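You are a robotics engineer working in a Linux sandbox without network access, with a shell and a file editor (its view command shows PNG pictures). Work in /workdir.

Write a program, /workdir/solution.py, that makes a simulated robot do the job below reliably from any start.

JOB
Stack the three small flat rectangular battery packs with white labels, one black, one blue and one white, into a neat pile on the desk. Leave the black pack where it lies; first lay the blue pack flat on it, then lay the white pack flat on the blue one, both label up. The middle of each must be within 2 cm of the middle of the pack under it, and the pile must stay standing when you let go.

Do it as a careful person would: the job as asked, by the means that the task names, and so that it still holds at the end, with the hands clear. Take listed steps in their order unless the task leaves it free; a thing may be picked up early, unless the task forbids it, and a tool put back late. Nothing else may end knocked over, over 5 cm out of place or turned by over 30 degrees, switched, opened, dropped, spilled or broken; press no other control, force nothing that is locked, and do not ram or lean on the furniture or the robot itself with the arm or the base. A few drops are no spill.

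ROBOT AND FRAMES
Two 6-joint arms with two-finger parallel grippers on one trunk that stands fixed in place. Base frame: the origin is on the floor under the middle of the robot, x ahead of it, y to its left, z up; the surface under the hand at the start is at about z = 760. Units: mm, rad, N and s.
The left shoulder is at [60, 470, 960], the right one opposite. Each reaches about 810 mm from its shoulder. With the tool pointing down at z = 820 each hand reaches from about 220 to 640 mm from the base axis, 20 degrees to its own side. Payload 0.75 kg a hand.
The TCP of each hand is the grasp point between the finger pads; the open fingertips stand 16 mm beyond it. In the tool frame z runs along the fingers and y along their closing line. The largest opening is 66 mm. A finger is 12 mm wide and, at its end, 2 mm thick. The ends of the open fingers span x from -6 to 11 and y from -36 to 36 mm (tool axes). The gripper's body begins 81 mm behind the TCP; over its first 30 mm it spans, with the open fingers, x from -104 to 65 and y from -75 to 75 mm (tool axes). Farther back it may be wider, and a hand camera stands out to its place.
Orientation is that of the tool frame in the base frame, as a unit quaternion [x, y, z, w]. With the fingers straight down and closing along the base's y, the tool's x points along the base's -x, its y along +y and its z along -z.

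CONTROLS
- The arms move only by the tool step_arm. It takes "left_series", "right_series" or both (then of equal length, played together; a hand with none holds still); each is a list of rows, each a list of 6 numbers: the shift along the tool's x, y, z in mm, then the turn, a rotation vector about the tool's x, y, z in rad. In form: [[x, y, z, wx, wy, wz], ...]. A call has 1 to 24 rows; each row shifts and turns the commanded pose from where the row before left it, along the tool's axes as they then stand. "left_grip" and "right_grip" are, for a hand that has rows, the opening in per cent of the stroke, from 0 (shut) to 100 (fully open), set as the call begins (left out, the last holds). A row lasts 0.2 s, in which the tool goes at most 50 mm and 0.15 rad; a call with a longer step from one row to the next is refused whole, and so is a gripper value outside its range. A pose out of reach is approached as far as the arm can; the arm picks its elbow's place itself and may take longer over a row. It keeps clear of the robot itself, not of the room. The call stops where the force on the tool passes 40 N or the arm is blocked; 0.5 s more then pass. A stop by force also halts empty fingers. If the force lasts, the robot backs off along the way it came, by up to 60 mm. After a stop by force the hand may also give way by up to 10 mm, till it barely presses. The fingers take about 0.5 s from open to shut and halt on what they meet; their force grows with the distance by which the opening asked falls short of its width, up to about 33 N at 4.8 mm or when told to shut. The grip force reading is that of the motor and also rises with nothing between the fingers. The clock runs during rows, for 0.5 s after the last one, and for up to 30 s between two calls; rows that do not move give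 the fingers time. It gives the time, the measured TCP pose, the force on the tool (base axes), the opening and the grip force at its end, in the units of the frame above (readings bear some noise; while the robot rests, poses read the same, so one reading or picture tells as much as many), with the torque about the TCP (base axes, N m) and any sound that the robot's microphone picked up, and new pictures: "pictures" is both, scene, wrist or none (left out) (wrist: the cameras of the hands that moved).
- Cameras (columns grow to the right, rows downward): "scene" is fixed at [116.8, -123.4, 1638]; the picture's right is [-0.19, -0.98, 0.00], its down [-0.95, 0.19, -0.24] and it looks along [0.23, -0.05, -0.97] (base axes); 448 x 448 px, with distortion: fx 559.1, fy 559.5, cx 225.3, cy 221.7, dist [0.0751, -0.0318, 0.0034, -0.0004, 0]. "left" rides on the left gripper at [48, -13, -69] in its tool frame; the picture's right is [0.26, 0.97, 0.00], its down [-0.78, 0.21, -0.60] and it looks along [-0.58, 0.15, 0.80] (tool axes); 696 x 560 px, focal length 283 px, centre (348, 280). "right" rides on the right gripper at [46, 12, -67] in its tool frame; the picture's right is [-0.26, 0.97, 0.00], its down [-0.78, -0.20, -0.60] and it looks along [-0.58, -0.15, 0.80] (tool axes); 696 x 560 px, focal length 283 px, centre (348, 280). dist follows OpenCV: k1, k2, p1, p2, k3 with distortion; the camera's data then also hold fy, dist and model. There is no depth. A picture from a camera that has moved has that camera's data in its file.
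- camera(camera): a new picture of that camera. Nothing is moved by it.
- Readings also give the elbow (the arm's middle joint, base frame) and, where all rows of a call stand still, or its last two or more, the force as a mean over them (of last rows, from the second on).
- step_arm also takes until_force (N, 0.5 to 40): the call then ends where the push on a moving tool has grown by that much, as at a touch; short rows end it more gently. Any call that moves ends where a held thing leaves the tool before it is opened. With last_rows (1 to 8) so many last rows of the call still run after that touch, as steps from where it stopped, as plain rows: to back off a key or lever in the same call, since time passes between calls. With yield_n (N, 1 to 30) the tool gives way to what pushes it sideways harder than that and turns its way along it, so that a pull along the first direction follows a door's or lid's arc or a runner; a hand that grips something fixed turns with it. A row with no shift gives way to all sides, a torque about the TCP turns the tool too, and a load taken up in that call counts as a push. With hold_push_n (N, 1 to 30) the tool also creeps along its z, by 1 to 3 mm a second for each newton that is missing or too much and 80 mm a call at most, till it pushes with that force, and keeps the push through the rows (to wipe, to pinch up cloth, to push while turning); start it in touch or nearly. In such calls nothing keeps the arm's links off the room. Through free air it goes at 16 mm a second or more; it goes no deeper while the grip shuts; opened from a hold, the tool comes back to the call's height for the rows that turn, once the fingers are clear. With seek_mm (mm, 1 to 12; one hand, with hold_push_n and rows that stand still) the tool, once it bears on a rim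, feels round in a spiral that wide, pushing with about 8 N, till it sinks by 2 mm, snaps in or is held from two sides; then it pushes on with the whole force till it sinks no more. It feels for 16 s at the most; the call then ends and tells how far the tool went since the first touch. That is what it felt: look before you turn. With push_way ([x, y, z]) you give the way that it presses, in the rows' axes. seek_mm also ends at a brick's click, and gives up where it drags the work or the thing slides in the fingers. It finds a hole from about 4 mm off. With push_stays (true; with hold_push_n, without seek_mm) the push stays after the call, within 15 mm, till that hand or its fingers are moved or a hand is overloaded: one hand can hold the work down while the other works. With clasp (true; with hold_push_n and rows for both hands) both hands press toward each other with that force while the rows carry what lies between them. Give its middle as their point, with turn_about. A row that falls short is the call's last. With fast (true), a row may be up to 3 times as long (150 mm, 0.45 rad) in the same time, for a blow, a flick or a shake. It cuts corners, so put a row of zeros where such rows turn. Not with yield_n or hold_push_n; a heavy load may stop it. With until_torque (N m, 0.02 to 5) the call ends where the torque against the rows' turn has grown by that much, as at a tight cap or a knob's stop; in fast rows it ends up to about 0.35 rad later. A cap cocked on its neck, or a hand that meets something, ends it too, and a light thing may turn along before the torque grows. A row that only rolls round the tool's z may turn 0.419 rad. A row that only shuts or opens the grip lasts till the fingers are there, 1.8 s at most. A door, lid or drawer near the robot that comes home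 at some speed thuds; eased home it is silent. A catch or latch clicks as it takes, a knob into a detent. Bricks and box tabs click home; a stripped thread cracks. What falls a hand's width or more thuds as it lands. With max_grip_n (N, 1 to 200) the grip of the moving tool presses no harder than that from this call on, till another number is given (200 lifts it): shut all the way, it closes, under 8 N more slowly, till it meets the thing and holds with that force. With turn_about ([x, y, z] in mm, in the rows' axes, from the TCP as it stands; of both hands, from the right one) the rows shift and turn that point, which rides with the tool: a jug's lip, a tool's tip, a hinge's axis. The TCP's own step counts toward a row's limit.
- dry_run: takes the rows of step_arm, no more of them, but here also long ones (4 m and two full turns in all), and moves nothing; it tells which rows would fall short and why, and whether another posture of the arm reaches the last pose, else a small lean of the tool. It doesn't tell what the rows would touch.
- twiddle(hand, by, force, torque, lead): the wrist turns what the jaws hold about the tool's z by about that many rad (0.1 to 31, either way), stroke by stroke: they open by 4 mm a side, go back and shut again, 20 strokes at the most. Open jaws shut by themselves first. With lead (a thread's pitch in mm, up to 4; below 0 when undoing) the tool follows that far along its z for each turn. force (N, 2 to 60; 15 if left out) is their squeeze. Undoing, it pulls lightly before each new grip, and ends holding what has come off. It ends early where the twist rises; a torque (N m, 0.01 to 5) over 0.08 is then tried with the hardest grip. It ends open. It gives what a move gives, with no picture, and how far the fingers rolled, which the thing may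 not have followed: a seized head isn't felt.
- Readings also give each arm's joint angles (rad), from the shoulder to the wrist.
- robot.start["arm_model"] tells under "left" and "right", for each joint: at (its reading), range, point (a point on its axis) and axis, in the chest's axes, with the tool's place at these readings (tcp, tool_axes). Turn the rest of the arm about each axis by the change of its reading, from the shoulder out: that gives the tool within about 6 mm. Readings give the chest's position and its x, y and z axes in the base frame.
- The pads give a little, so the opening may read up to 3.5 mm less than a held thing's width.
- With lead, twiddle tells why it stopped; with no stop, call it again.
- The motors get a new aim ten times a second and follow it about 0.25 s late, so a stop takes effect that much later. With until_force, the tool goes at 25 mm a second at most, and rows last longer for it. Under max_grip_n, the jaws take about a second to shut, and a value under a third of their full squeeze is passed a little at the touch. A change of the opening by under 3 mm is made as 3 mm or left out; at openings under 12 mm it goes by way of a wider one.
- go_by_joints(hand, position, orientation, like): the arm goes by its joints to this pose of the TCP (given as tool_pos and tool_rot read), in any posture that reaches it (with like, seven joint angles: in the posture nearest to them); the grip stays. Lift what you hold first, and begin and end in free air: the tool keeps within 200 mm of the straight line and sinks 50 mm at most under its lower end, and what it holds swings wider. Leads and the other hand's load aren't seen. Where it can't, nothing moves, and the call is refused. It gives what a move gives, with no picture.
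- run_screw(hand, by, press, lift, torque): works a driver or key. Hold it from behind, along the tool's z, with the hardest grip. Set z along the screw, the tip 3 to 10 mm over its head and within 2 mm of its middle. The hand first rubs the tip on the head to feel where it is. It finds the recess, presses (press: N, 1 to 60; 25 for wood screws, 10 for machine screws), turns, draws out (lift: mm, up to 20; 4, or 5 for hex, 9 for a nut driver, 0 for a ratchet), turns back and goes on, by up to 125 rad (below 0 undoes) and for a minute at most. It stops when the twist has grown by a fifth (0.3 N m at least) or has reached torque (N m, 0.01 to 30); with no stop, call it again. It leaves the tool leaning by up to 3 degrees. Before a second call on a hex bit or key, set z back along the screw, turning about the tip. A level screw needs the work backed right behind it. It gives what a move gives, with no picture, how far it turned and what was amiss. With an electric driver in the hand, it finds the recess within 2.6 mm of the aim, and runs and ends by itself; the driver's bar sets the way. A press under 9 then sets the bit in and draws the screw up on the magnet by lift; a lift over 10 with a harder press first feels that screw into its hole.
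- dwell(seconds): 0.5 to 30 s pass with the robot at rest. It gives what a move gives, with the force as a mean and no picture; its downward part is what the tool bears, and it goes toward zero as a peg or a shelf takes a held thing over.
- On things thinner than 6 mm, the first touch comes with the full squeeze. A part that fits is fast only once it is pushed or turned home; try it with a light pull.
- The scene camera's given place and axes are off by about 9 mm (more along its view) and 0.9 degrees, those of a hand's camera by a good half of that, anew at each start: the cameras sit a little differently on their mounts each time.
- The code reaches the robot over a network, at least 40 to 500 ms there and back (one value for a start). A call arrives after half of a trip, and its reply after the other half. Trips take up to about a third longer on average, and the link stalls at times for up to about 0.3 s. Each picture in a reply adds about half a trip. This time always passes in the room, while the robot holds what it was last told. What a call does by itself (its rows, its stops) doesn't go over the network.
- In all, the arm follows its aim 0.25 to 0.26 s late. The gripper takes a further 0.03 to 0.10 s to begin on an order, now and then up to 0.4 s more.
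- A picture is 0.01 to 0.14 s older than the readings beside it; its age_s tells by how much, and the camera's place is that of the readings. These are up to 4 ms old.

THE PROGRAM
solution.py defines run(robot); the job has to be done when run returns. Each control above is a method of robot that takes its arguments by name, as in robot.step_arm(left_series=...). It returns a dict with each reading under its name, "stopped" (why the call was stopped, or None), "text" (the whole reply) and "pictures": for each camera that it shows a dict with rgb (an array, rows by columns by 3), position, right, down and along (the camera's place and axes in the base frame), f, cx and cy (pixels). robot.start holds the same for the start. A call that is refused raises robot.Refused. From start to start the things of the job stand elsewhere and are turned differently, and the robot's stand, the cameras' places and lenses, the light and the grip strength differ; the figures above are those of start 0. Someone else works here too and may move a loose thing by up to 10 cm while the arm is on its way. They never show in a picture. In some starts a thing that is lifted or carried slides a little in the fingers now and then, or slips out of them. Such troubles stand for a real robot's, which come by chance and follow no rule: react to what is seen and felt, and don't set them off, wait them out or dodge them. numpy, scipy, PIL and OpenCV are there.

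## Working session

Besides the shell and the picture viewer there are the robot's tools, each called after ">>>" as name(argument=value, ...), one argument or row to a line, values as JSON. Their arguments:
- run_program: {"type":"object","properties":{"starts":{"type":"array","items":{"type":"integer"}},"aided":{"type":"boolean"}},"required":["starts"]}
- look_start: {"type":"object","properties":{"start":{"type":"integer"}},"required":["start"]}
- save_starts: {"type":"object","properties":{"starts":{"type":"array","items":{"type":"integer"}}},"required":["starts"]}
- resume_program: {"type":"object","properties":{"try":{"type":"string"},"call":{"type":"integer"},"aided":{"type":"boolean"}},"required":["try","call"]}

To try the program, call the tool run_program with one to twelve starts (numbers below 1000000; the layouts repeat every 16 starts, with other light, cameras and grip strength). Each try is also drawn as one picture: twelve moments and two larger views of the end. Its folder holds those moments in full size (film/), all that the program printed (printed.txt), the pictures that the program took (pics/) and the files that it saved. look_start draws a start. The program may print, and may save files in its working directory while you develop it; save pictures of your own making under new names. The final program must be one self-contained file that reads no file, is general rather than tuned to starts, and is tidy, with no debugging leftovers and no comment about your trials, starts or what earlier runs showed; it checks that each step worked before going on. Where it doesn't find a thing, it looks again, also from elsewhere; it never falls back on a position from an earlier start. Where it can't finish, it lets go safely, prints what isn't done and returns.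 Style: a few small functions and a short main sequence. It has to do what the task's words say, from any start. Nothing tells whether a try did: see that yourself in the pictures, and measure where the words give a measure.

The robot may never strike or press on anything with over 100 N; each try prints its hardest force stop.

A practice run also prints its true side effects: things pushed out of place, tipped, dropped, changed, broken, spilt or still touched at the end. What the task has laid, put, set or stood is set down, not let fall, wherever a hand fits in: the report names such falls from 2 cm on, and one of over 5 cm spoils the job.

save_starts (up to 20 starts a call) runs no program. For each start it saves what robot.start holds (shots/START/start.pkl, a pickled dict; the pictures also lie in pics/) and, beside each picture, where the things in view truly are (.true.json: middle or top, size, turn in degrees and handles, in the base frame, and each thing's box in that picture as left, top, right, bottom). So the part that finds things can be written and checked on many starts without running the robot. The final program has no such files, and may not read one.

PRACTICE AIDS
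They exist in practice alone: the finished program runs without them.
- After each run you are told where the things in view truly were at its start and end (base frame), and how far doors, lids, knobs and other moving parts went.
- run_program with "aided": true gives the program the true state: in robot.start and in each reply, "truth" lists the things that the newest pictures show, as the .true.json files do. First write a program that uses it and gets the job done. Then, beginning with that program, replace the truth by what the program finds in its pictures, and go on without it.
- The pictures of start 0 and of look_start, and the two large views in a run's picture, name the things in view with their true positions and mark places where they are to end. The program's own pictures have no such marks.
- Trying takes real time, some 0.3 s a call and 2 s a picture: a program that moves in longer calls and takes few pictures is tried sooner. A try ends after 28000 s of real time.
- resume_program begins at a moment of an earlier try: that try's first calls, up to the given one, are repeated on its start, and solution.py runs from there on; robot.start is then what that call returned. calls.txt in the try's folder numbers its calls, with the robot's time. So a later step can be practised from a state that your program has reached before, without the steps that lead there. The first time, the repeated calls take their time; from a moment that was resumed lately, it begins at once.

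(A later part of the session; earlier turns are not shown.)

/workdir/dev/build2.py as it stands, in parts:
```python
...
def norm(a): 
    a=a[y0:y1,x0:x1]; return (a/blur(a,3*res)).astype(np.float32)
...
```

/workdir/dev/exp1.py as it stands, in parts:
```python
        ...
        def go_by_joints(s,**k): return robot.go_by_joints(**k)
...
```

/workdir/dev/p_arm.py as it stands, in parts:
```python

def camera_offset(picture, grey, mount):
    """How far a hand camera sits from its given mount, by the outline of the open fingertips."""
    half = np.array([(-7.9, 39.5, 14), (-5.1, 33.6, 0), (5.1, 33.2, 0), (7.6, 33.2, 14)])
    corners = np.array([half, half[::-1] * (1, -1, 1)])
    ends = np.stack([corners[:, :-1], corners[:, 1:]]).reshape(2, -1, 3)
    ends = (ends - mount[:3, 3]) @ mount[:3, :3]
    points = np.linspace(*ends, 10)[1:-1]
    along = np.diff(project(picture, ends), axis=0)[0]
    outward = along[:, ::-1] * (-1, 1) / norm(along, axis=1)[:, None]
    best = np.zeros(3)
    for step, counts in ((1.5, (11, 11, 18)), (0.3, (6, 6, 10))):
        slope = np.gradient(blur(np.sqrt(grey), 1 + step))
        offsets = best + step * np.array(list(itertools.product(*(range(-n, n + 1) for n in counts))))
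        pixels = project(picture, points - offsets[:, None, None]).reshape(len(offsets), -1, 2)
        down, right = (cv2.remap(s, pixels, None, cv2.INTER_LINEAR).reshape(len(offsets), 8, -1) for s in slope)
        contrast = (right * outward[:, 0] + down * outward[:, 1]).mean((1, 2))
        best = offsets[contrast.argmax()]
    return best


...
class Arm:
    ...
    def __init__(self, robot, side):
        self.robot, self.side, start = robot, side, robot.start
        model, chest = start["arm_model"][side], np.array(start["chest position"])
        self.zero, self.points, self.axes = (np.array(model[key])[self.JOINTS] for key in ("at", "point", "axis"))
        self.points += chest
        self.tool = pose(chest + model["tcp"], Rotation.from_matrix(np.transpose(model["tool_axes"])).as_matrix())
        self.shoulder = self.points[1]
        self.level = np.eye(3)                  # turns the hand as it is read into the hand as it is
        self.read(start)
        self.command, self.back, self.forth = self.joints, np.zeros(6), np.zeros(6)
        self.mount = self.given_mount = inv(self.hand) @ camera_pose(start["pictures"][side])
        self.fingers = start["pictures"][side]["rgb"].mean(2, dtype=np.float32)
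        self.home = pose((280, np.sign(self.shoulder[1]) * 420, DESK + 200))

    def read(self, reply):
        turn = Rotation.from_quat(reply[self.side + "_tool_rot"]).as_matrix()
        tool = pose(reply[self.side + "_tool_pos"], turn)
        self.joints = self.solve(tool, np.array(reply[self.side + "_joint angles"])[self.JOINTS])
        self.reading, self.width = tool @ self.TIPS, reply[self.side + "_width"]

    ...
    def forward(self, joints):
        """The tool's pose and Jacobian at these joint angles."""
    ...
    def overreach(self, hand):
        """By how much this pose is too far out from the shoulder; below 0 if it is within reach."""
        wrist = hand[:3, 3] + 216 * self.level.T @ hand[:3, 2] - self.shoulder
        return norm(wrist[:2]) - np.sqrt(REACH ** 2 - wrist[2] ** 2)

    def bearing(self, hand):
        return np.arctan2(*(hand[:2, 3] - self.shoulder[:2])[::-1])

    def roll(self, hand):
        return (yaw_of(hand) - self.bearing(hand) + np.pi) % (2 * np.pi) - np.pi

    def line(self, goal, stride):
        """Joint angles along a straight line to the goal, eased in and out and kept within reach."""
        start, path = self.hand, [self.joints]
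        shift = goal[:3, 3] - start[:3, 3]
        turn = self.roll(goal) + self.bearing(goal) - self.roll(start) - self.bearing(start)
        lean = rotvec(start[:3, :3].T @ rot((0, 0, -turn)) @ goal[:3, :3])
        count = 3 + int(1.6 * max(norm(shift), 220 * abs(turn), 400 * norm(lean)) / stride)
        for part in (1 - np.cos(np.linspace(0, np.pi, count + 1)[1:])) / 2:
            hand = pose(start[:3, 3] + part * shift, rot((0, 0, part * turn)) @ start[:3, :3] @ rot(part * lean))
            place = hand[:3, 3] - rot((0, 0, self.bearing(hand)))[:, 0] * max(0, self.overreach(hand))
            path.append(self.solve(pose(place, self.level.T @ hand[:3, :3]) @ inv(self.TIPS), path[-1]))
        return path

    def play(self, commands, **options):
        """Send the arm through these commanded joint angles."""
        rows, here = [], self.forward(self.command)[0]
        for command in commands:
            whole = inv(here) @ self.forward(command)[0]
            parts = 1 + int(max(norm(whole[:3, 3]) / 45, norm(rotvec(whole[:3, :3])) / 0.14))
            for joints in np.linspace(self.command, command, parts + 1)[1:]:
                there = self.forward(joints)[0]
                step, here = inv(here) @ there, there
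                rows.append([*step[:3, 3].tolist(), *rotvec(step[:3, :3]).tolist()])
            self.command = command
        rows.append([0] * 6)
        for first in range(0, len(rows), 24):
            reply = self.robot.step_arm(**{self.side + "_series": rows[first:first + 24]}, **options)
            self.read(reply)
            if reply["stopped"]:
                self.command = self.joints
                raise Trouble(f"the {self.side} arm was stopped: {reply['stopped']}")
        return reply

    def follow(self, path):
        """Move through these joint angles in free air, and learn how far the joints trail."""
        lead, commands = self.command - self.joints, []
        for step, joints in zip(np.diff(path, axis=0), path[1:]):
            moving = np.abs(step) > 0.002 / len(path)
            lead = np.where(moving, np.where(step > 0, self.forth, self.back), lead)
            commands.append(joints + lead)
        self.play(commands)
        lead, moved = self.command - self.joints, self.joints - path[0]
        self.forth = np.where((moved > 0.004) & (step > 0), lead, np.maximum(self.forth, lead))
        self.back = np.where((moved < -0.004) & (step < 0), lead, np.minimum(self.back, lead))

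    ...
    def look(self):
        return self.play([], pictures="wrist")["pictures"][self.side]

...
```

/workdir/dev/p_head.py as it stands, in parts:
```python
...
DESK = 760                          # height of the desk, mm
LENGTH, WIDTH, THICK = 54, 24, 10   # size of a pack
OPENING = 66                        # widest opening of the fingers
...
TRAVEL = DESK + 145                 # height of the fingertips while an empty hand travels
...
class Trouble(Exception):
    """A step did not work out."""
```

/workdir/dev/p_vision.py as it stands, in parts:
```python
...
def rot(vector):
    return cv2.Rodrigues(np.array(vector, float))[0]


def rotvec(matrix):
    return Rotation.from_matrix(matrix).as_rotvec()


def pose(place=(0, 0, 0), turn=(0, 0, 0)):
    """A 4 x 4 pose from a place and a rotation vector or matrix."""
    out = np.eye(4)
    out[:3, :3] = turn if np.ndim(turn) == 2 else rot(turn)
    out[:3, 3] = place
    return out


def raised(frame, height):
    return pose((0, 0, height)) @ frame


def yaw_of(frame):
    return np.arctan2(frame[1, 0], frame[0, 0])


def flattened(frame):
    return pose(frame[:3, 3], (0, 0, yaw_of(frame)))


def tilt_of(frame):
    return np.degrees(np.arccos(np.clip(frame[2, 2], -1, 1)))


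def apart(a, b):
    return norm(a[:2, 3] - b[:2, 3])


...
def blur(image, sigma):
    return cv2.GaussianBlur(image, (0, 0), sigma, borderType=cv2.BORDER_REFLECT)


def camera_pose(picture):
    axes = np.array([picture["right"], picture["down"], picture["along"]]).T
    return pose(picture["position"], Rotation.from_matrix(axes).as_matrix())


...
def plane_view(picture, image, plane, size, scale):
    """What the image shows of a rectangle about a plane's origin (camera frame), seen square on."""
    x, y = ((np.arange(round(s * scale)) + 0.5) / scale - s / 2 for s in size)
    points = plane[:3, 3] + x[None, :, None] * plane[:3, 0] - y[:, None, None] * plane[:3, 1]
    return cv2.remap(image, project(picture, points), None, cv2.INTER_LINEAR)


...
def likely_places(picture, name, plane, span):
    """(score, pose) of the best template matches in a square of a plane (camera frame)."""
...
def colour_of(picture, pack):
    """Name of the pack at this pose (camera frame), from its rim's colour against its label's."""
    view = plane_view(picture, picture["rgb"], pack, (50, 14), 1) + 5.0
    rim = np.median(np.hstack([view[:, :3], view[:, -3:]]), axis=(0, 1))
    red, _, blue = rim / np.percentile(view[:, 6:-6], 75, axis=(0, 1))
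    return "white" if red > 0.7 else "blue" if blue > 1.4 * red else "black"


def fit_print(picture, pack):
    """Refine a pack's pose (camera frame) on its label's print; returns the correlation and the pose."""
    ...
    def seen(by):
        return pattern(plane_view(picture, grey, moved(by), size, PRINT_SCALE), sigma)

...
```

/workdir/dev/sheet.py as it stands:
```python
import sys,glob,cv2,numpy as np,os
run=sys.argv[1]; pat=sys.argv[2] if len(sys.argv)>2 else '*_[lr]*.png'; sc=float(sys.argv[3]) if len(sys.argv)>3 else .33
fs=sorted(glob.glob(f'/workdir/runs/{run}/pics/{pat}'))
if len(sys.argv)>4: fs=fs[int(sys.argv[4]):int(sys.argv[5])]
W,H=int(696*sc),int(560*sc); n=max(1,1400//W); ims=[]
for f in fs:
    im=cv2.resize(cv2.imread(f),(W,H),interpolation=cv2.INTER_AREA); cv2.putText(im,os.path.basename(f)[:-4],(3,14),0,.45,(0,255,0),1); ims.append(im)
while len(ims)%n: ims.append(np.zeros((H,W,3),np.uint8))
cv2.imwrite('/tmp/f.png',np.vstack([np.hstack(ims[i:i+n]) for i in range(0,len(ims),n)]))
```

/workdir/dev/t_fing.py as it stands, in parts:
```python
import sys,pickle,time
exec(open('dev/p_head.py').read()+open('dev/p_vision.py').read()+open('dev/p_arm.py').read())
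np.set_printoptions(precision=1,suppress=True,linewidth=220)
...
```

>>> run_program(
  starts=[0,3],
  aided=true,
)

```text
start 0: the program ran to its end; ended at 319 s after 196 calls; force stops 0; side effects: none; picture: runs/007_start0/film.png
truly, at the start (base frame, mm): blue cell pack middle [354.0, -5.0, 765.0], turned -70.0 degrees; black cell pack middle [370.0, -114.0, 765.0], turned 30.0 degrees; white cell pack middle [453.0, -217.0, 765.0], turned -120.0 degrees; cleaning cloth middle [608.0, -452.0, 761.0], its own corners [[526.0, -373.0, 761.0], [529.0, -530.0, 761.0], [686.0, -530.0, 761.0], [683.0, -372.0, 761.0]], 100% lying open; soldering iron middle [655.0, -280.0, 798.0], turned 90.0 degrees; black precision screwdriver middle [647.0, 163.0, 769.0], turned 161.0 degrees; green thumbstick board middle [640.0, -95.0, 772.0], turned -85.0 degrees; silicone heat mat middle [638.0, -88.0, 761.0], turned -88.0 degrees; soldering iron cord middle [621.0, -218.0, 766.0]; foam swab middle [662.0, 25.0, 763.0], turned -8.0 degrees; soldering iron stand middle [672.0, -280.0, 782.0], turned -90.0 degrees; used thumb cap middle [720.0, -425.0, 770.0], turned -90.0 degrees; used thumb cap middle [730.0, -380.0, 770.0], turned -90.0 degrees; white direction pad middle [730.0, -485.0, 764.0], turned -70.0 degrees; grey-faced rumble motor middle [689.0, 218.0, 772.0], turned -86.0 degrees; pouch battery middle [697.0, 245.0, 773.0], turned -62.0 degrees
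truly, at the end (base frame, mm): blue cell pack middle [358.0, -4.0, 765.0], turned -71.0 degrees; black cell pack middle [370.0, -114.0, 765.0], turned 30.0 degrees; white cell pack middle [451.0, -220.0, 765.0], turned -120.0 degrees; cleaning cloth middle [608.0, -452.0, 761.0], its own corners [[526.0, -373.0, 761.0], [529.0, -530.0, 761.0], [686.0, -530.0, 761.0], [683.0, -372.0, 761.0]], 100% lying open; soldering iron middle [655.0, -280.0, 798.0], turned 90.0 degrees
truly, parts that move: right trigger turns from 0 (shut) to 18 (open) degrees: -0 at the start, -0 to -0 on the way, -0 at the end; soldering temperature dial turns from 0 (shut) to 250 (open) degrees: 130 at the start, 130 to 130 on the way, 130 at the end
.  8.7] sc 0.95 tilt 0.3 [-8.3, -12.7, 3.3]
  down 6.2 read 7.2 seen [1.2 0.9 7.5] sc 0.94 tilt 0.8 [-7.2, -11.0, 4.8]
  down 4.5 read 6.0 seen [1.  1.3 6.2] sc 0.95 tilt 0.5 [-5.8, -10.0, 4.0]
  down 2.8 read 4.0 seen [0.9 1.4 3.9] sc 0.94 tilt 0.5 [-5.1, -7.4, 5.2]
  down 1.1 read 2.8 seen [0.8 1.6 2.8] sc 0.94 tilt 0.5 [-4.7, -7.4, 3.9]
  down -0.6 read 0.5 seen [1.  1.6 0.7] sc 0.94 tilt 0.5 [-5.4, -8.0, 4.6]
  down -2.3 read -0.3 seen [ 0.8  2.  -0.4] sc 0.94 tilt 0.3 [-4.8, -5.8, 5.0]
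  down -4.0 read -0.3 seen [ 0.9  2.1 -0.2] sc 0.94 tilt 0.2 [-3.3, -6.6, 8.7]
  down -5.7 read -0.4 seen [ 0.6  2.3 -0.7] sc 0.93 tilt 0.5 [-5.1, -10.0, 10.0]
  down -7.4 read -0.5 seen [ 0.8  2.4 -0.3] sc 0.93 tilt 0.2 [-6.8, -11.8, 11.2]
  at grasp [ 1.4 -1.3 -0. ] sc 0.94
  at grasp [-0.2 -0.1  1. ] sc 0.94
  width 22.8 32.6
  held 0 [ 1.2 -0.   6.3] [-0.8  0.3  0. ] sc 0.86 0
  held 30 [ 1.3 -0.1  5.7] [0.9 0.  0.1] sc 0.86 0
  held 3 [ 1.2 -0.1  6. ] [0.3 0.3 0. ] sc 0.85 0
white 140 err [0.9 2.6 6. ] sc 0.97 k1 tilt 2.0 P-true [ 3.6 11.5  0.7] yaw -0.7 E [-2.4  2.6  0. ] cam [  0.3   4.5 -13.5]
white 60 err [-0.  -1.3 -1. ] sc 0.98 k0 tilt 0.9 P-true [ 1.3 12.1  0.4] yaw -0.9 E [-2.2  3.5  0. ] cam [  0.3   4.5 -13.5]
white 20 err [0.4 0.4 0.9] sc 0.98 k0 tilt 0.5 P-true [ 1.3 12.2  1. ] yaw -0.7 E [-2.   3.1  0. ] cam [  0.3   4.5 -13.5]
white 6 err [0.8 0.8 0.1] sc 0.98 k0 tilt 0.2 P-true [ 0.8 11.8  0.9] yaw -0.7 E [-1.8  3.1  0. ] cam [  0.3   4.5 -13.5]
  down 6.9 read 6.7 seen [-2.6  0.8  6.6] sc 0.98 tilt 0.7 [-7.6, -6.7, 4.5]
  down 5.2 read 5.6 seen [-3.   0.9  5.4] sc 0.98 tilt 0.8 [-5.7, -5.0, 5.3]
  down 3.5 read 3.7 seen [-3.   0.8  3.9] sc 0.98 tilt 0.7 [-7.6, -5.5, 4.6]
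  down 1.8 read 2.3 seen [-3.5  0.9  2.4] sc 0.98 tilt 0.7 [-6.1, -4.8, 5.1]
  down 0.1 read 2.1 seen [-4.3  1.2  2. ] sc 0.98 tilt 0.8 [-0.2, -0.7, 4.1]
  down -1.6 read -0.1 seen [-4.1  1.  -0.1] sc 0.98 tilt 0.7 [-1.6, -1.6, 3.9]
  down -3.3 read -0.7 seen [-4.1  1.  -0.4] sc 0.98 tilt 0.8 [-4.2, -3.5, 8.0]
  down -5.0 read -0.8 seen [-4.1  1.1 -0.5] sc 0.98 tilt 0.8 [-4.9, -4.7, 11.3]
  down -6.7 read -0.9 seen [-4.1  1.1 -0.4] sc 0.98 tilt 0.8 [-6.3, -5.2, 13.9]
  down -8.4 read -0.9 seen [-4.1  1.2 -0.4] sc 0.98 tilt 0.8 [-6.4, -5.7, 16.0]
  at grasp [-2.7  1.3 -1.9] sc 0.98
  at grasp [ 2.6 -0.7  0.2] sc 0.98
  width 22.8 33.0
  held 0 [-2.7 -0.   7.2] [0.2 0.9 0.1] sc 0.98 0
  held 30 [-2.7 -0.   7.3] [0.2 0.9 0.1] sc 0.98 0
  held 3 [-2.7 -0.   7.3] [0.2 0.9 0.1] sc 0.98 0

start 3: the program ran to its end; ended at 234 s after 144 calls; force stops 0; side effects: none; picture: runs/007_start3/film.png
truly, at the start (base frame, mm): blue cell pack middle [366.0, 119.0, 765.0], turned -70.0 degrees; black cell pack middle [402.0, -142.0, 765.0], turned 34.0 degrees; white cell pack middle [324.0, -178.0, 765.0], turned -120.0 degrees; soldering iron cord middle [621.0, -268.0, 766.0]; soldering iron middle [655.0, -330.0, 798.0], turned 90.0 degrees; green thumbstick board middle [640.0, -145.0, 772.0], turned -85.0 degrees; silicone heat mat middle [638.0, -138.0, 761.0], turned -88.0 degrees; black precision screwdriver middle [647.0, 113.0, 769.0], turned 161.0 degrees; soldering iron stand middle [672.0, -330.0, 782.0], turned -90.0 degrees; soldering temperature dial middle [733.0, -200.0, 780.0], turned to 130.0 degrees (shut 0.0, open 250.0); foam swab middle [662.0, -25.0, 763.0], turned -8.0 degrees; soldering station switch middle [765.0,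 -215.0, 833.0], slid to 0.0 (shut 0.0, open 10.0); grey-faced rumble motor middle [689.0, 168.0, 772.0], turned -86.0 degrees; cleaning cloth middle [608.0, -502.0, 761.0], its own corners [[526.0, -423.0, 761.0], [529.0, -580.0, 761.0], [686.0, -580.0, 761.0], [683.0, -422.0, 761.0]], 100% lying open
truly, at the end (base frame, mm): blue cell pack middle [366.0, 123.0, 765.0], turned -70.0 degrees; black cell pack middle [402.0, -142.0, 765.0], turned 34.0 degrees; white cell pack middle [323.0, -179.0, 765.0], turned -120.0 degrees; cleaning cloth middle [608.0, -502.0, 761.0], its own corners [[526.0, -423.0, 761.0], [529.0, -580.0, 761.0], [686.0, -580.0, 761.0], [683.0, -422.0, 761.0]], 100% lying open; soldering iron middle [655.0, -330.0, 798.0], turned 90.0 degrees; soldering iron cord middle [621.0, -268.0, 766.0]
truly, parts that move: soldering temperature dial turns from 0 (shut) to 250 (open) degrees: 130 at the start, 130 to 130 on the way, 130 at the end; soldering station switch slides from 0 (shut) to 10 (open) mm: 0 at the start, 0 to 0 on the way, 0 at the end; right trigger turns from 0 (shut) to 18 (open) degrees: -0 at the start, -0 to -0 on the way, -0 at the end; inner thumbstick turns from 0 (shut) to 22 (open) degrees: 0 at the start, 0 to 0 on the way, 0 at the end
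-2.7  0.   7. ] [-0.2 -0.7 -0.1] sc 0.85 0
  held 30 [-2.7  0.   6.9] [-0.1 -0.7 -0.1] sc 0.85 0
  held 3 [-2.7  0.   7. ] [-0.1 -0.6 -0.1] sc 0.86 0
right 520 err [-0.2 -1.4 -0.4] F [1.7, 2.7, 5.6] [ -1.6 -47.9 -17.5  -1.9 -12.8   1.4] [ 2.8 -4.9  5.3  0.4  5.5  3.9]
right 560 err [ 0.6 -0.3  0.2] F [-13.5, -19.8, 0.1] [ -1.6 -47.9  -9.4  -1.9 -12.8   1.4] [ 3.  -8.8  5.3  3.1 -2.5  5.6]
right 575 err [-1.5  0.1  0.2] F [-15.2, -22.8, 0.4] [ -1.6 -47.9 -28.6  -1.9 -12.8   1.4] [ 3.   1.4  5.3 -1.3 11.2  5.6]
right 570 err [-0.8  0.6 -5.3] F [17.6, 26.1, -5.0] [ -1.6 -57.  -28.6  -5.7  -6.   -0.3] [ 3.   1.4  5.1 -1.3 11.2  5.6]
right 560 err [ 0.5 -0.2  1.3] F [16.8, 22.5, -3.9] [ -1.6 -51.  -28.6  -2.7   0.5  -0.3] [ 3.   1.4 -2.2 -1.3 11.2  5.6]
right 400 err [1.5 1.7 5.2] F [8.4, 12.7, -5.1] [ -1.6 -41.  -28.6  -2.7  -5.9  -2.7] [ 3.   1.4  3.   4.9 11.2  5.6]
right 560 err [ 0.4  1.9 -0.8] F [-13.7, -19.9, 0.9] [ -1.6 -41.  -13.5  -2.7  -5.9  -3.4] [ 3.  -7.8  3.   0.3  5.5  5.6]
white 140 err [0.5 3.5 7.3] sc 0.94 k1 tilt 1.7 P-true [1.1 9.9 3.1] yaw -3.9 E [ 0.1 -1.7  0. ] cam [ 3.3  4.8 -8.7]
white 60 err [-0.4 -2.6 -3.2] sc 0.95 k0 tilt 0.8 P-true [0.7 6.  0.9] yaw -4.3 E [-0.3 -1.   0. ] cam [ 3.   4.8 -8.1]
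white 20 err [2.1 0.1 1.2] sc 0.97 k0 tilt 0.4 P-true [0.4 5.  1.1] yaw -4.4 E [-0.6 -0.8  0. ] cam [ 3.   4.8 -8.1]
white 6 err [ 1.3 -0.2 -0.4] sc 0.98 k0 tilt 0.2 P-true [0.4 4.7 0.9] yaw -4.5 E [-0.4 -0.7  0. ] cam [ 3.   4.8 -8.1]
  down 6.6 read 6.9 seen [-0.7  0.8  6.7] sc 0.98 tilt 0.2 [0.8, -0.2, 5.9]
  down 4.9 read 4.3 seen [-0.6  0.8  4.3] sc 0.98 tilt 0.2 [1.4, 1.7, 5.7]
  down 3.2 read 2.8 seen [-0.1  0.5  2.8] sc 0.98 tilt 0.2 [0.1, -1.7, 4.7]
  down 1.5 read 0.7 seen [-0.1  0.4  0.6] sc 0.98 tilt 0.2 [-0.6, 0.1, 5.6]
  down -0.2 read -0.6 seen [-0.   0.3 -0.6] sc 0.98 tilt 0.3 [1.2, 0.4, 7.6]
  down -1.9 read -0.7 seen [ 0.   0.3 -0.6] sc 0.98 tilt 0.3 [0.6, -0.9, 10.5]
  down -3.6 read -0.7 seen [-0.   0.3 -0.6] sc 0.98 tilt 0.2 [-0.7, -1.2, 14.1]
  down -5.3 read -0.7 seen [-0.   0.3 -0.6] sc 0.98 tilt 0.2 [-1.3, -2.8, 16.8]
  down -7.0 read -0.7 seen [ 0.   0.3 -0.5] sc 0.98 tilt 0.3 [-1.4, -3.1, 19.3]
  down -8.7 read -0.8 seen [-0.3  0.4 -0.8] sc 0.97 tilt 0.1 [-3.5, -6.6, 25.5]
  at grasp [-0.1  2.  -0.3] sc 0.97
  at grasp [1.  1.3 0.8] sc 0.97
  width 22.9 33.1
  held 0 [-1.  -0.4  6.7] [ 0.1 -0.2 -0.2] sc 0.97 0
  held 30 [-1.  -0.4  6.7] [ 0.1 -0.3 -0.2] sc 0.97 0
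  held 3 [-1.  -0.4  6.7] [ 0.1 -0.2 -0.1] sc 0.97 0
```

```bash
cd /workdir && grep -v '^  down' runs/007_start0/printed.txt | cut -c1-200; echo; head -48 runs/007_start3/printed.txt | cut -c1-200; ls runs/007_start0/pics | wc -l; python3 dev/sheet.py 007_start0 '*_left.png' .5 14 22
```

```text
every row is in reach
time_s: 1.0 left_tool_pos: [352.9, 28.3, 965.2] left_tool_rot: [0.001, 1.0, 0.011, -0.007] left_force: [-6.5, 9.8, -0.4] left_ft_torque: [-0.3, -0.2, 0.02] left_width: 66.0 left_grip_force: 0.0 left_j
left edges [ -3.1 -39.6 -12.6  -3.8  -6.1  -8.7] [ 2.3 -8.5  3.7 -1.7  2.  -0.1]
left edges [ -2.2 -18.1 -15.7  -1.5  -6.9  -5.1] [ 4.8  5.8  2.6 -0.5  6.2  6.7]
left edges [ -5.2 -22.1 -13.8  -0.5  -6.1  -9.9] [1.7 2.9 4.9 3.5 0.8 0. ]
every row is in reach
time_s: 21.7 left_tool_pos: [279.5, 421.1, 982.5] left_tool_rot: [0.002, 1.0, 0.001, 0.014] left_force: [-9.8, 2.6, -6.1] left_ft_torque: [-0.07, -0.36, -0.02] left_width: 66.0 left_grip_force: 0.2 le
right edges [  0.2 -34.1 -12.5  -6.   -3.3   0.5] [ 0.4 -3.8  0.9  4.8  3.7  0.5]
right edges [  2.4 -19.8 -12.8  -6.   -6.2   1.5] [2.6 0.6 1.6 4.1 4.6 1.5]
right edges [ -3.6 -21.1 -14.4   0.8  -3.5  -6. ] [0.7 1.4 2.  2.4 6.5 3.8]
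left 520 err [ 0.1  1.4 -2.5] F [3.4, -2.9, 4.9] [ -2.9 -49.7 -17.2   0.   -8.3  -3.6] [ 2.8 -9.3  6.6  2.8  6.1  0.8]
left 560 err [-0.7 -0.5  1.7] F [-10.3, 14.6, 1.8] [ -2.9 -49.7 -14.1   0.   -8.3  -3.6] [ 2.8 -7.8  6.6  4.7  0.6  2.1]
left 575 err [-0.1 -0.6 -0.4] F [-19.9, 25.5, 0.3] [ -2.9 -49.7 -10.1   0.   -8.3  -3.6] [  2.8 -10.6   6.6   0.1  -0.5   4.4]
left 570 err [-0.3  0.7 -4. ] F [19.9, -28.2, -3.1] [ -2.9 -57.5 -10.1  -1.1  -8.3  -3.6] [  2.8 -10.6   8.1   0.1  -0.5   4.4]
left 560 err [0.3 0.7 1.4] F [18.1, -24.9, -3.2] [ -2.9 -49.6 -10.1  -1.1  -1.3   1.5] [  2.8 -10.6  -2.2   0.1  -0.5   4.4]
left 400 err [ 1.5 -2.8  4.8] F [10.1, -14.7, -4.8] [ -3.1 -42.2 -10.1  -1.1  -6.9  -1.4] [  2.8 -10.6   5.7   3.   -0.5  -1.4]
left 560 err [ 2.   0.7 -0.3] F [-13.8, 20.4, -0.1] [  1.5 -42.2 -12.6  -1.1  -6.9   3.5] [ 2.8 -9.8  5.7  0.3  4.9  3.5]
blue 140 err [-5.4  2.3  1.4] sc 0.98 k1 tilt 2.2 P-true [ -2.2 -12.7   0.2] yaw 1.7 E [2.2 0.4 0. ] cam [-1.8  5.7  3.9]
blue 60 err [-1.3  1.7 -4.7] sc 0.98 k0 tilt 0.4 P-true [ -2.7 -12.6  -0.2] yaw 1.9 E [2.6 0.4 0. ] cam [-1.8  5.7  3.9]
blue 20 err [-0.6 -0.  -1.1] sc 0.95 k0 tilt 0.7 P-true [ -2.7 -12.6  -0.3] yaw 1.9 E [ 2.9  1.  -0. ] cam [-1.8  5.7  3.9]
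blue 6 err [ 0.9  1.4 -1.4] sc 0.94 k0 tilt 0.8 P-true [ -2.7 -12.8   0.3] yaw 2.1 E [ 2.3  0.7 -0. ] cam [-1.8  5.7  3.9]
  at grasp [ 1.2 -0.3  0.1] sc 0.93
  at grasp [ 0.2 -0.3  0.2] sc 0.93
  width 22.8 32.9
  held 0 [ 0.6 -0.   6.6] [ 1.   0.3 -0.4] sc 0.87 0
  held 30 [0.7 0.1 6.1] [-0.3  0.1  0. ] sc 0.86 0
  held 3 [0.6 0.1 6.2] [-0.1  0.2 -0. ] sc 0.86 0
right 520 err [ 1.2 -0.2 -0.9] F [3.7, 4.0, 4.3] [  0.5 -45.7 -13.6   1.2  -1.9  -1. ] [ 3.  -8.7  0.3  3.9  2.9 -0.8]
right 560 err [0.1 0.5 1.3] F [-14.7, -21.6, 1.1] [  0.5 -45.7  -8.5   1.2  -1.9  -3.6] [ 3.  -9.   0.3  3.9 -1.9 -0.8]
right 575 err [-0.6 -0.9 -0.7] F [-15.9, -23.1, 0.4] [  0.5 -45.7 -31.2   1.2  -1.9  -3.6] [ 3.   1.4  0.3  4.  14.9 -0.8]
right 570 err [-1.1 -1.2 -3.6] F [18.4, 25.4, -4.3] [  0.5 -46.8 -31.2   1.2   5.   -3.6] [  3.    1.4 -10.1   4.   14.9  -0.8]
right 560 err [-0.6  0.4 -0.8] F [16.7, 23.2, -3.8] [  0.5 -52.3 -31.2   1.2  -1.9  -3.6] [ 3.   1.4 -2.1  4.  14.9  0.3]
right 400 err [0.9 2.6 6.8] F [8.9, 13.5, -4.6] [ -0.7 -37.  -31.2   1.2  -5.7  -3.6] [ 3.   1.4  0.9  4.  14.9  2.3]
right 560 err [2.3 0.1 0. ] F [-15.0, -21.7, 1.9] [  4.5 -37.  -15.3  -4.4  -5.7  -3.6] [ 4.5 -6.9  0.9  4.   5.6  9.5]
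blue 140 err [-2.6  3.4  2.8] sc 0.97 k1 tilt 3.4 P-true [-5.4 18.7  0.2] yaw -0.7 E [-2.7  2.1  0. ] cam [  0.3   4.5 -13.5]
blue 60 err [-0.6 -1.1 -3. ] sc 0.98 k0 tilt 1.7 P-true [-5.6 16.6 -1.2] yaw -0.8 E [-4.4  1.9 -0. ] cam [  0.3   4.5 -13.5]
blue 20 err [-0.3  0.  -0.2] sc 0.94 k0 tilt 1.2 P-true [-5.2 16.5  0.6] yaw -0.7 E [-3.2  1.5 -0. ] cam [  0.3   4.5 -13.5]
blue 6 err [ 1.2 -0.7  0.8] sc 0.94 k0 tilt 0.5 P-true [-5.2 16.3  0.3] yaw -0.9 E [-3.2  2.  -0. ] cam [  0.3   4.5 -13.5]
  at grasp [ 1.4 -1.3 -0. ] sc 0.94
  at grasp [-0.2 -0.1  1. ] sc 0.94
  width 22.8 32.6
  held 0 [ 1.2 -0.   6.3] [-0.8  0.3  0. ] sc 0.86 0
  held 30 [ 1.3 -0.1  5.7] [0.9 0.  0.1] sc 0.86 0
  held 3 [ 1.2 -0.1  6. ] [0.3 0.3 0. ] sc 0.85 0
white 140 err [0.9 2.6 6. ] sc 0.97 k1 tilt 2.0 P-true [ 3.6 11.5  0.7] yaw -0.7 E [-2.4  2.6  0. ] cam [  0.3   4.5 -13.5]
white 60 err [-0.  -1.3 -1. ] sc 0.98 k0 tilt 0.9 P-true [ 1.3 12.1  0.4] yaw -0.9 E [-2.2  3.5  0. ] cam [  0.3   4.5 -13.5]
white 20 err [0.4 0.4 0.9] sc 0.98 k0 tilt 0.5 P-true [ 1.3 12.2  1. ] yaw -0.7 E [-2.   3.1  0. ] cam [  0.3   4.5 -13.5]
white 6 err [0.8 0.8 0.1] sc 0.98 k0 tilt 0.2 P-true [ 0.8 11.8  0.9] yaw -0.7 E [-1.8  3.1  0. ] cam [  0.3   4.5 -13.5]
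  at grasp [-2.7  1.3 -1.9] sc 0.98
  at grasp [ 2.6 -0.7  0.2] sc 0.98
  width 22.8 33.0
  held 0 [-2.7 -0.   7.2] [0.2 0.9 0.1] sc 0.98 0
  held 30 [-2.7 -0.   7.3] [0.2 0.9 0.1] sc 0.98 0
  held 3 [-2.7 -0.   7.3] [0.2 0.9 0.1] sc 0.98 0

every row is in reach
time_s: 0.9 left_tool_pos: [340.5, 95.4, 1031.2] left_tool_rot: [0.001, 1.0, 0.006, -0.006] left_force: [-0.6, -0.1, 5.3] left_ft_torque: [-0.03, -0.03, -0.02] left_width: 66.0 left_grip_force: 0.0 le
left edges [ -2.  -40.7 -11.4  -3.   -4.5  -2.8] [ 3.4 -6.3  1.   1.6  0.7  4.2]
left edges [  0.1 -21.7 -16.7   1.   -7.6  -1.2] [ 0.1  6.   4.8  2.4  2.2 -1.2]
left edges [  3.1 -20.7 -16.3  -0.2  -6.5   2.7] [3.2 5.3 2.2 4.4 6.7 3.6]
every row is in reach
time_s: 19.6 left_tool_pos: [280.0, 421.5, 982.3] left_tool_rot: [0.001, 1.0, -0.002, 0.016] left_force: [-9.3, 3.4, -5.2] left_ft_torque: [0.02, -0.35, -0.03] left_width: 66.0 left_grip_force: 0.0 le
right edges [ -0.6 -40.4  -7.6  -6.1  -7.3  -1.5] [ 1.1 -6.3  6.5  2.7 -3.3  0.6]
right edges [ -2.7 -17.3 -12.3  -4.4  -7.6  -7.4] [ 4.3 -0.7  2.7  4.8  4.3  4.7]
right edges [ -1.6 -17.6 -11.5  -3.   -4.1  -4.5] [-0.8  1.8 -1.4  5.5  1.5  1.2]
left 520 err [ 0.5 -0.8  4. ] F [1.5, -1.4, 5.4] [ -1.3 -45.4 -12.2  -2.2  -3.7  -1.8] [-0.1 -3.9 -1.3  3.3  4.6 -1.8]
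left 560 err [-0.2  2.9 -1.2] F [-16.7, 23.8, 0.5] [ -1.3 -45.4 -25.    4.1  -3.7  -2.7] [-0.1  0.5 -1.3  4.1  7.4 -1.8]
left 575 err [ 0.1 -1.  -0.8] F [-15.3, 21.3, 1.2] [ -1.3 -45.4  -2.7   1.1  -7.4  -4.2] [ -0.1 -12.2  -1.3   1.1  -7.4  -1.8]
left 570 err [ 1.3 -1.6 -4.5] F [20.7, -29.3, -3.5] [ -1.3 -68.7  -2.7  -0.  -20.5  -5.5] [ -0.  -12.2  28.9   1.1  -7.4  -1.8]
left 560 err [-0.2  1.2  0.4] F [19.1, -25.8, -3.3] [ -1.3 -59.   -2.7  -0.   -8.3   0.2] [  0.8 -12.2  11.4   1.1  -7.4   0.2]
left 400 err [ 0.3 -1.3  6.2] F [9.1, -14.0, -6.9] [ -1.3 -39.7  -2.7  -2.6  -3.9   0.2] [  0.8 -12.2   4.8   1.1  -3.9   8.5]
left 560 err [ 0.2  2.7 -0.7] F [-17.3, 22.7, 1.0] [ -1.3 -39.7 -22.   -2.6  -3.9   0.2] [ 3.7 -3.5  4.8  1.1  6.7  7.6]
blue 140 err [ 1.7 -2.5  7.2] sc 0.98 k1 tilt 2.0 P-true [ 2.2  0.3 -0.6] yaw -1.2 E [ 2. -0.  0.] cam [-1.5  0.   5.1]
blue 60 err [-0.2 -0.7 -1.4] sc 0.99 k1 tilt 1.8 P-true [ 0.7 -5.8  0.3] yaw -1.3 E [ 0.3  0.4 -0. ] cam [-1.5  0.   5.1]
blue 20 err [ 1.8 -3.5  3.5] sc 0.98 k0 tilt 0.3 P-true [ 0.7 -6.5  0.4] yaw -1.4 E [ 0.2  0.2 -0. ] cam [-1.5  0.   5.1]
blue 6 err [-1.1  0.1 -0.7] sc 0.98 k0 tilt 0.3 P-true [ 0.4 -7.   0.6] yaw -1.4 E [-0.2  0.2 -0. ] cam [-1.5  0.   5.1]
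  down 5.9 read 5.9 seen [-1.8 -1.   6.2] sc 0.98 tilt 0.4 [-2.7, 2.9, 5.1]
  down 4.2 read 4.3 seen [-2.1 -1.   4.3] sc 0.98 tilt 0.3 [-1.2, 0.4, 4.7]
  down 2.5 read 2.9 seen [-2.1 -0.9  2.9] sc 0.98 tilt 0.4 [-0.8, 0.0, 5.2]
  down 0.8 read 1.1 seen [-2.2 -0.9  1. ] sc 0.98 tilt 0.5 [-1.3, 1.3, 5.5]
  down -0.9 read -0.1 seen [-2.1 -0.8 -0.3] sc 0.98 tilt 0.5 [-1.4, 2.2, 8.0]
  down -2.6 read -0.1 seen [-2.1 -0.7 -0.3] sc 0.98 tilt 0.4 [-3.2, 2.6, 10.4]
  down -4.3 read -0.1 seen [-2.  -0.6 -0.3] sc 0.98 tilt 0.5 [-2.6, 3.1, 14.6]
  down -6.0 read -0.2 seen [-2.1 -0.6 -0.2] sc 0.98 tilt 0.4 [-3.7, 3.6, 16.2]
  down -7.7 read -0.2 seen [-1.9 -0.5 -0.3] sc 0.98 tilt 0.5 [-4.6, 4.4, 19.9]
  down -9.4 read -0.2 seen [-1.9 -0.5 -0.3] sc 0.98 tilt 0.5 [-6.4, 6.1, 20.0]
  at grasp [ 0.1  0.  -1.2] sc 0.98
  at grasp [ 3.1  1.2 -0.2] sc 0.97
  width 22.8 33.7
  held 0 [-2.7  0.   7. ] [-0.2 -0.7 -0.1] sc 0.85 0
  held 30 [-2.7  0.   6.9] [-0.1 -0.7 -0.1] sc 0.85 0
  held 3 [-2.7  0.   7. ] [-0.1 -0.6 -0.1] sc 0.86 0
right 520 err [-0.2 -1.4 -0.4] F [1.7, 2.7, 5.6] [ -1.6 -47.9 -17.5  -1.9 -12.8   1.4] [ 2.8 -4.9  5.3  0.4  5.5  3.9]
right 560 err [ 0.6 -0.3  0.2] F [-13.5, -19.8, 0.1] [ -1.6 -47.9  -9.4  -1.9 -12.8   1.4] [ 3.  -8.8  5.3  3.1 -2.5  5.6]
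right 575 err [-1.5  0.1  0.2] F [-15.2, -22.8, 0.4] [ -1.6 -47.9 -28.6  -1.9 -12.8   1.4] [ 3.   1.4  5.3 -1.3 11.2  5.6]
right 570 err [-0.8  0.6 -5.3] F [17.6, 26.1, -5.0] [ -1.6 -57.  -28.6  -5.7  -6.   -0.3] [ 3.   1.4  5.1 -1.3 11.2  5.6]
right 560 err [ 0.5 -0.2  1.3] F [16.8, 22.5, -3.9] [ -1.6 -51.  -28.6  -2.7   0.5  -0.3] [ 3.   1.4 -2.2 -1.3 11.2  5.6]
right 400 err [1.5 1.7 5.2] F [8.4, 12.7, -5.1] [ -1.6 -41.  -28.6  -2.7  -5.9  -2.7] [ 3.   1.4  3.   4.9 11.2  5.6]
right 560 err [ 0.4  1.9 -0.8] F [-13.7, -19.9, 0.9] [ -1.6 -41.  -13.5  -2.7  -5.9  -3.4] [ 3.  -7.8  3.   0.3  5.5  5.6]
white 140 err [0.5 3.5 7.3] sc 0.94 k1 tilt 1.7 P-true [1.1 9.9 3.1] yaw -3.9 E [ 0.1 -1.7  0. ] cam [ 3.3  4.8 -8.7]
white 60 err [-0.4 -2.6 -3.2] sc 0.95 k0 tilt 0.8 P-true [0.7 6.  0.9] yaw -4.3 E [-0.3 -1.   0. ] cam [ 3.   4.8 -8.1]
white 20 err [2.1 0.1 1.2] sc 0.97 k0 tilt 0.4 P-true [0.4 5.  1.1] yaw -4.4 E [-0.6 -0.8  0. ] cam [ 3.   4.8 -8.1]
white 6 err [ 1.3 -0.2 -0.4] sc 0.98 k0 tilt 0.2 P-true [0.4 4.7 0.9] yaw -4.5 E [-0.4 -0.7  0. ] cam [ 3.   4.8 -8.1]
126
```

View /tmp/f.png

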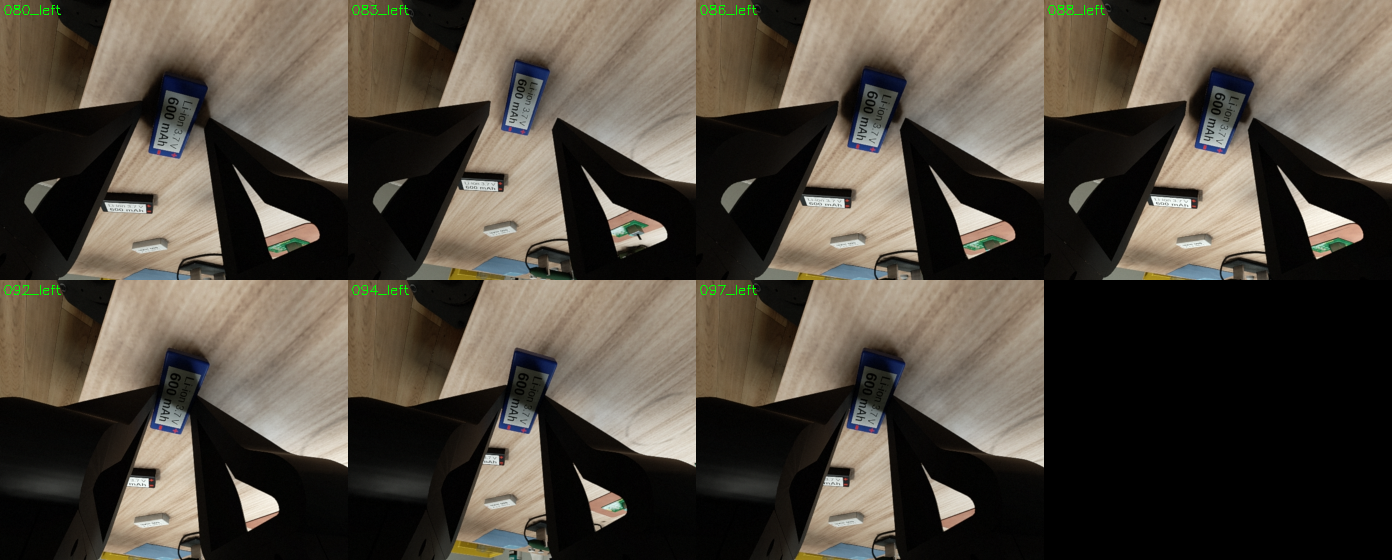

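```bash
cd /workdir && python3 - <<'E'
s=open('dev/p_arm.py').read()
i=s.index('    def follow(self, path):')
s=s[:i]+'''    def follow(self, path, learn=True):
        """Move through these joint angles; in free air, learn from it how far the joints trail."""
        lead, commands = self.command - self.joints, []
        for step, joints in zip(np.diff(path, axis=0), path[1:]):
            moving = np.abs(step) > 0.002 / len(path)
            lead = np.where(moving, np.where(step > 0, self.forth, self.back), lead)
            commands.append(joints + lead)
        self.play(commands)
        if learn:
            lead, moved = self.command - self.joints, self.joints - path[0]
            self.forth = np.where((moved > 0.004) & (step > 0), lead, np.maximum(self.forth, lead))
            self.back = np.where((moved < -0.004) & (step < 0), lead, np.minimum(self.back, lead))

    def move(self, goal, stride=30):
        self.follow(self.line(goal, stride))

    def grip(self, opening):
        self.play([self.command] * 4, **{self.side + "_grip": 100 * min(1, opening / OPENING)})

    def travel(self, goal):
        """Go up, across and down to the goal with an empty hand."""
        for frame in (self.hand, goal):
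            if frame[2, 3] < TRAVEL - 20:
                self.move(raised(frame, TRAVEL - frame[2, 3]))
        self.move(goal)

    def park(self):
        """Withdraw to the side, and set the commanded pose anew there."""
        if apart(self.hand, self.home) > 30 or self.adrift:
            self.travel(self.home)
            self.grip(OPENING)
            tool = self.forward(self.joints)[0]
            reply = self.robot.go_by_joints(
                hand=self.side, position=tool[:3, 3].tolist(), like=np.insert(self.joints, 2, 0).tolist(),
                orientation=Rotation.from_matrix(tool[:3, :3]).as_quat().tolist())
            self.command, self.adrift = self.joints, False
            self.read(reply)

    def hover(self, goal):
        """Come to a pose high over the desk, and try the joints' play there."""
        self.other.park()
        self.travel(goal)
        if self.width < OPENING - 2:
            self.grip(OPENING)
        for way in (-1, 1):
            self.follow(np.linspace(self.joints, self.joints + way * np.array([2, 3, -4, 4, 4, 4]) / 100, 7))

    def sight(self, name, guess, span=0):
        """The pose of the named pack, at the guess or within a square round it; None if it isn't seen."""
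        picture = self.play([], pictures="wrist")["pictures"][self.side]
        if self.width > OPENING - 2:
            self.fingers = np.maximum(self.fingers, picture["rgb"].mean(2, dtype=np.float32))
            self.mount = self.given_mount @ pose(camera_offset(picture, self.fingers, self.given_mount))
        camera = self.hand @ self.mount
        for start in guesses(picture, name, inv(camera) @ guess, span):
            match, pack = fit_print(picture, start)
            if match > 0.75 and norm(pack[:3, 3] - start[:3, 3]) < 40 and colour_of(picture, pack) == name:
                return camera @ pack
        return None

    def level_on(self, pack):
        """Correct the hand's tilt by a pack that lies flat; returns the pack's corrected pose."""
        in_hand, level = inv(self.hand) @ pack, rot(np.cross(pack[:3, 2], (0, 0, 1))) @ self.level
        if tilt_of(level) < 8:
            self.level = level
        return self.hand @ in_hand
'''
s=s.replace('''                self.command = self.joints
                raise''','''                self.command, self.adrift = self.joints, True
                raise''')
s=s.replace('''420, DESK + 200))
''','''420, DESK + 200))
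        self.adrift = True                      # the commanded pose is only roughly known
        self.other = self.held = None
''')
s=s.replace('''def camera_offset(''','''def guesses(picture, name, expected, span):
    """Poses (camera frame) to fit a pack's label from: the expected one, then look-alikes round it."""
    yield expected
    if span:
        alike = [pack for _, pack in likely_places(picture, name, expected, span) if colour_of(picture, pack) == name]
        yield from alike[:10]


def camera_offset(''')
s=s.replace('''    def line(self''','''    def strain(self, hand):
        """How awkward this pose is for the arm; infinite if the arm can't take it."""
        if self.overreach(hand) > -8 or abs(self.roll(hand)) > 2.85:
            return np.inf
        return abs(self.roll(hand)) + max(0, self.overreach(hand) + 25) / 2

    def line(self''')
open('dev/p_arm.py','w').write(s)
E
cat > dev/p_task.py <<'E'


# ---------------------------------------------------------------- finding things

def scene(arms):
    """A picture of the desk without the arms in it, and the camera's pose."""
    for arm in arms:
        arm.park()
    picture = arms[0].robot.camera(camera="scene")["pictures"]["scene"]
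    return picture, camera_pose(picture)


def places_to_look(arms, name):
    """Where the scene camera shows something like the pack, best first; then all over the desk."""
    picture, camera = scene(arms)
    likely = []
    for score, pack in likely_places(picture, name, inv(camera) @ pose((420, 0, DESK + THICK)), 900):
        place = camera @ pack
        near = place[0, 3] > 170 and min(arm.overreach(place) for arm in arms) < 130
        if near and len(likely) < 25 and colour_of(picture, pack) == name:
            likely.append((score + fit_print(picture, pack)[0], place))
    ranked = [place for _, place in sorted(likely, key=lambda item: -item[0])]
    yield from [place for i, place in enumerate(ranked) if all(apart(place, p) > 40 for p in ranked[:i])][:3]
    for y, x in itertools.product((80, 200, 320, -80, -200, -320), (280, 420)):
        yield pose((x, y, DESK + THICK))


def find(arms, name):
    """The pose of a pack, made sure of by reading its label with a hand camera."""
    for place in places_to_look(arms, name):
        arm = min(arms, key=lambda arm: arm.overreach(place))
        arm.hover(pose((*place[:2, 3], TRAVEL), (0, 0, arm.bearing(place))))
        pack = arm.sight(name, place, 300)
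        if pack is not None:
            return arm.level_on(pack)
    raise Trouble(f"the {name} pack is nowhere to be seen")


def free_spot(arms, packs, name):
    """A pose for the named pack on a bare part of the desk that both arms reach."""
    picture, camera = scene(arms)
    image = blur(np.log(picture["rgb"] + np.float32(10)), 1.5)

    def patch(place, size):
        return plane_view(picture, image, inv(camera) @ pose((*place[:2, 3], DESK)), (size, size), 0.25)

    def drawback(spot):
        odd = np.percentile(np.abs(patch(spot, 110) - wood).max(2), 97)
        crowded = max(0, 95 - min(apart(spot, pack) for pack in packs.values()))
        far = max(0, 30 + max(arm.overreach(spot) for arm in arms))
        return 150 * odd + 2 * crowded + far

    wood = np.median([patch(pack, 110) for pack in packs.values()], axis=(0, 1, 2))
    spots = [pose((x, y, DESK + THICK), (0, 0, yaw_of(packs[name])))
             for x in range(240, 450, 10) for y in range(-120, 121, 10)]
    return min(spots, key=drawback)


# ---------------------------------------------------------------- moving a pack

def span_of(grasp):
    """The size of the pack between the fingers."""
    return WIDTH if abs(grasp[1, 1]) > 0.7 else LENGTH


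def fingers_fit(hand, span, other):
    """Whether the fingers, opened for this span, come down clear of another pack."""
    tips = [(x, way * (span / 2 + y), 0, 1) for x in (-6, 6) for y in (2, 12) for way in (-1, 1)]
    x, y, z, _ = inv(other) @ hand @ np.transpose(tips)
    return not np.any((abs(x) < LENGTH / 2 + 2) & (abs(y) < WIDTH / 2 + 2) & (z < -2))


def plan(arms, packs, name, target, failed):
    """The easiest way for one arm to bring a pack to the target: cost, arm, grasp and end pose."""
    pack, ways = flattened(packs[name]), []
    others = [other for key, other in packs.items() if key != name]
    for arm, quarter, lean, flip in itertools.product(arms, range(4), range(-24, 25, 6), (0, np.pi)):
        depth = THICK - 2.5 - 5 * abs(np.sin(np.radians(lean)))
        grasp = pose((0, 0, -depth), (0, 0, quarter * np.pi / 2)) @ pose(turn=(0, np.radians(lean), 0))
        end = target @ pose(turn=(0, 0, flip))
        cost = abs(lean) + 14 * (quarter % 2) + flip + arm.strain(pack @ grasp) + arm.strain(end @ grasp)
        cost += 10 * sum(other is arm and grasp[:2, 1] @ tried[:2, 1] > 0.7 for other, tried in failed)
        cost += 60 * sum(not fingers_fit(pack @ grasp, span_of(grasp), other) for other in others)
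        ways.append((cost, arm, grasp, end))
    return min(ways, key=lambda way: way[0])


def steer(arm, look, slack):
    """Move the hand to the goal that look() sees, again and again till it is there."""
    for attempt in range(7):
        goal = look()
        error = inv(goal) @ arm.hand
        if np.all(abs(error[:3, 3]) < np.multiply(slack, 1 + attempt / 4)) and norm(rotvec(error[:3, :3])) < 0.05:
            return
        arm.move(goal, 12)
    raise Trouble(f"the {arm.side} hand does not get to its place")


def see(arm, packs, name, span=140):
    """Look at a lying pack again and note where it is."""
    before = packs.pop(name)
    pack = arm.sight(name, before, span)
    if pack is None:
        raise Trouble(f"the {name} pack is no longer where it was")
    packs[name] = pack
    return before


def approach(arm, packs, name, grasp):
    """Bring the open hand by eye to just over its grasp on a lying pack."""
    def goal(height):
        return flattened(packs[name]) @ grasp @ pose((0, 0, height))

    arm.hover(goal(TRAVEL - DESK))
    for height, span, shift in ((65, 300, 45), (30, 140, 20), (None, 140, 10)):
        before = see(arm, packs, name, span)
        packs[name] = arm.level_on(packs[name])
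        if apart(before, packs[name]) > shift or abs(arm.roll(goal(0))) > 2.95 or arm.overreach(goal(0)) > 0:
            raise Trouble(f"the {name} pack lies elsewhere than was planned for")
        if height:
            arm.move(goal(height), 20)


def held_pose(arm, name):
    """The pose of the pack in the hand, as the camera shows it now."""
    pack = arm.sight(name, arm.hand @ arm.held, 100)
    if pack is None or arm.width < WIDTH - 6:
        raise Trouble(f"the {name} pack is not in the {arm.side} hand as it should be")
    arm.held = inv(arm.hand) @ pack
    return arm.held


def pick(arm, packs, name, grasp):
    """Grasp a pack and lift it a little."""
    def goal(height):
        if apart(see(arm, packs, name), packs[name]) > 8:
            raise Trouble(f"the {name} pack has moved")
        return flattened(packs[name]) @ grasp @ pose((0, 0, height))

    approach(arm, packs, name, grasp)
    arm.grip(span_of(grasp) + 20)
    steer(arm, lambda: goal(13), (4, 2, 3))
    steer(arm, lambda: goal(0), (4, 2.5, 1))
    arm.held, arm.taken_from = inv(arm.hand) @ packs.pop(name), arm.hand
    arm.grip(0)
    if abs(arm.width + 1 - span_of(grasp)) > 4:
        raise Trouble(f"the fingers did not close squarely on the {name} pack")
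    arm.move(raised(arm.hand, CARRY), 8)
    held_pose(arm, name)


def set_down(arm, depth):
    """Lower the hand till what it holds bears on something, at most by depth; let go and rise."""
    start, path = arm.hand, [arm.joints]
    for sunk in np.linspace(0, depth, 1 + int(np.ceil(depth / 2)))[1:]:
        ...
E
echo
```

```text
(no output)
```

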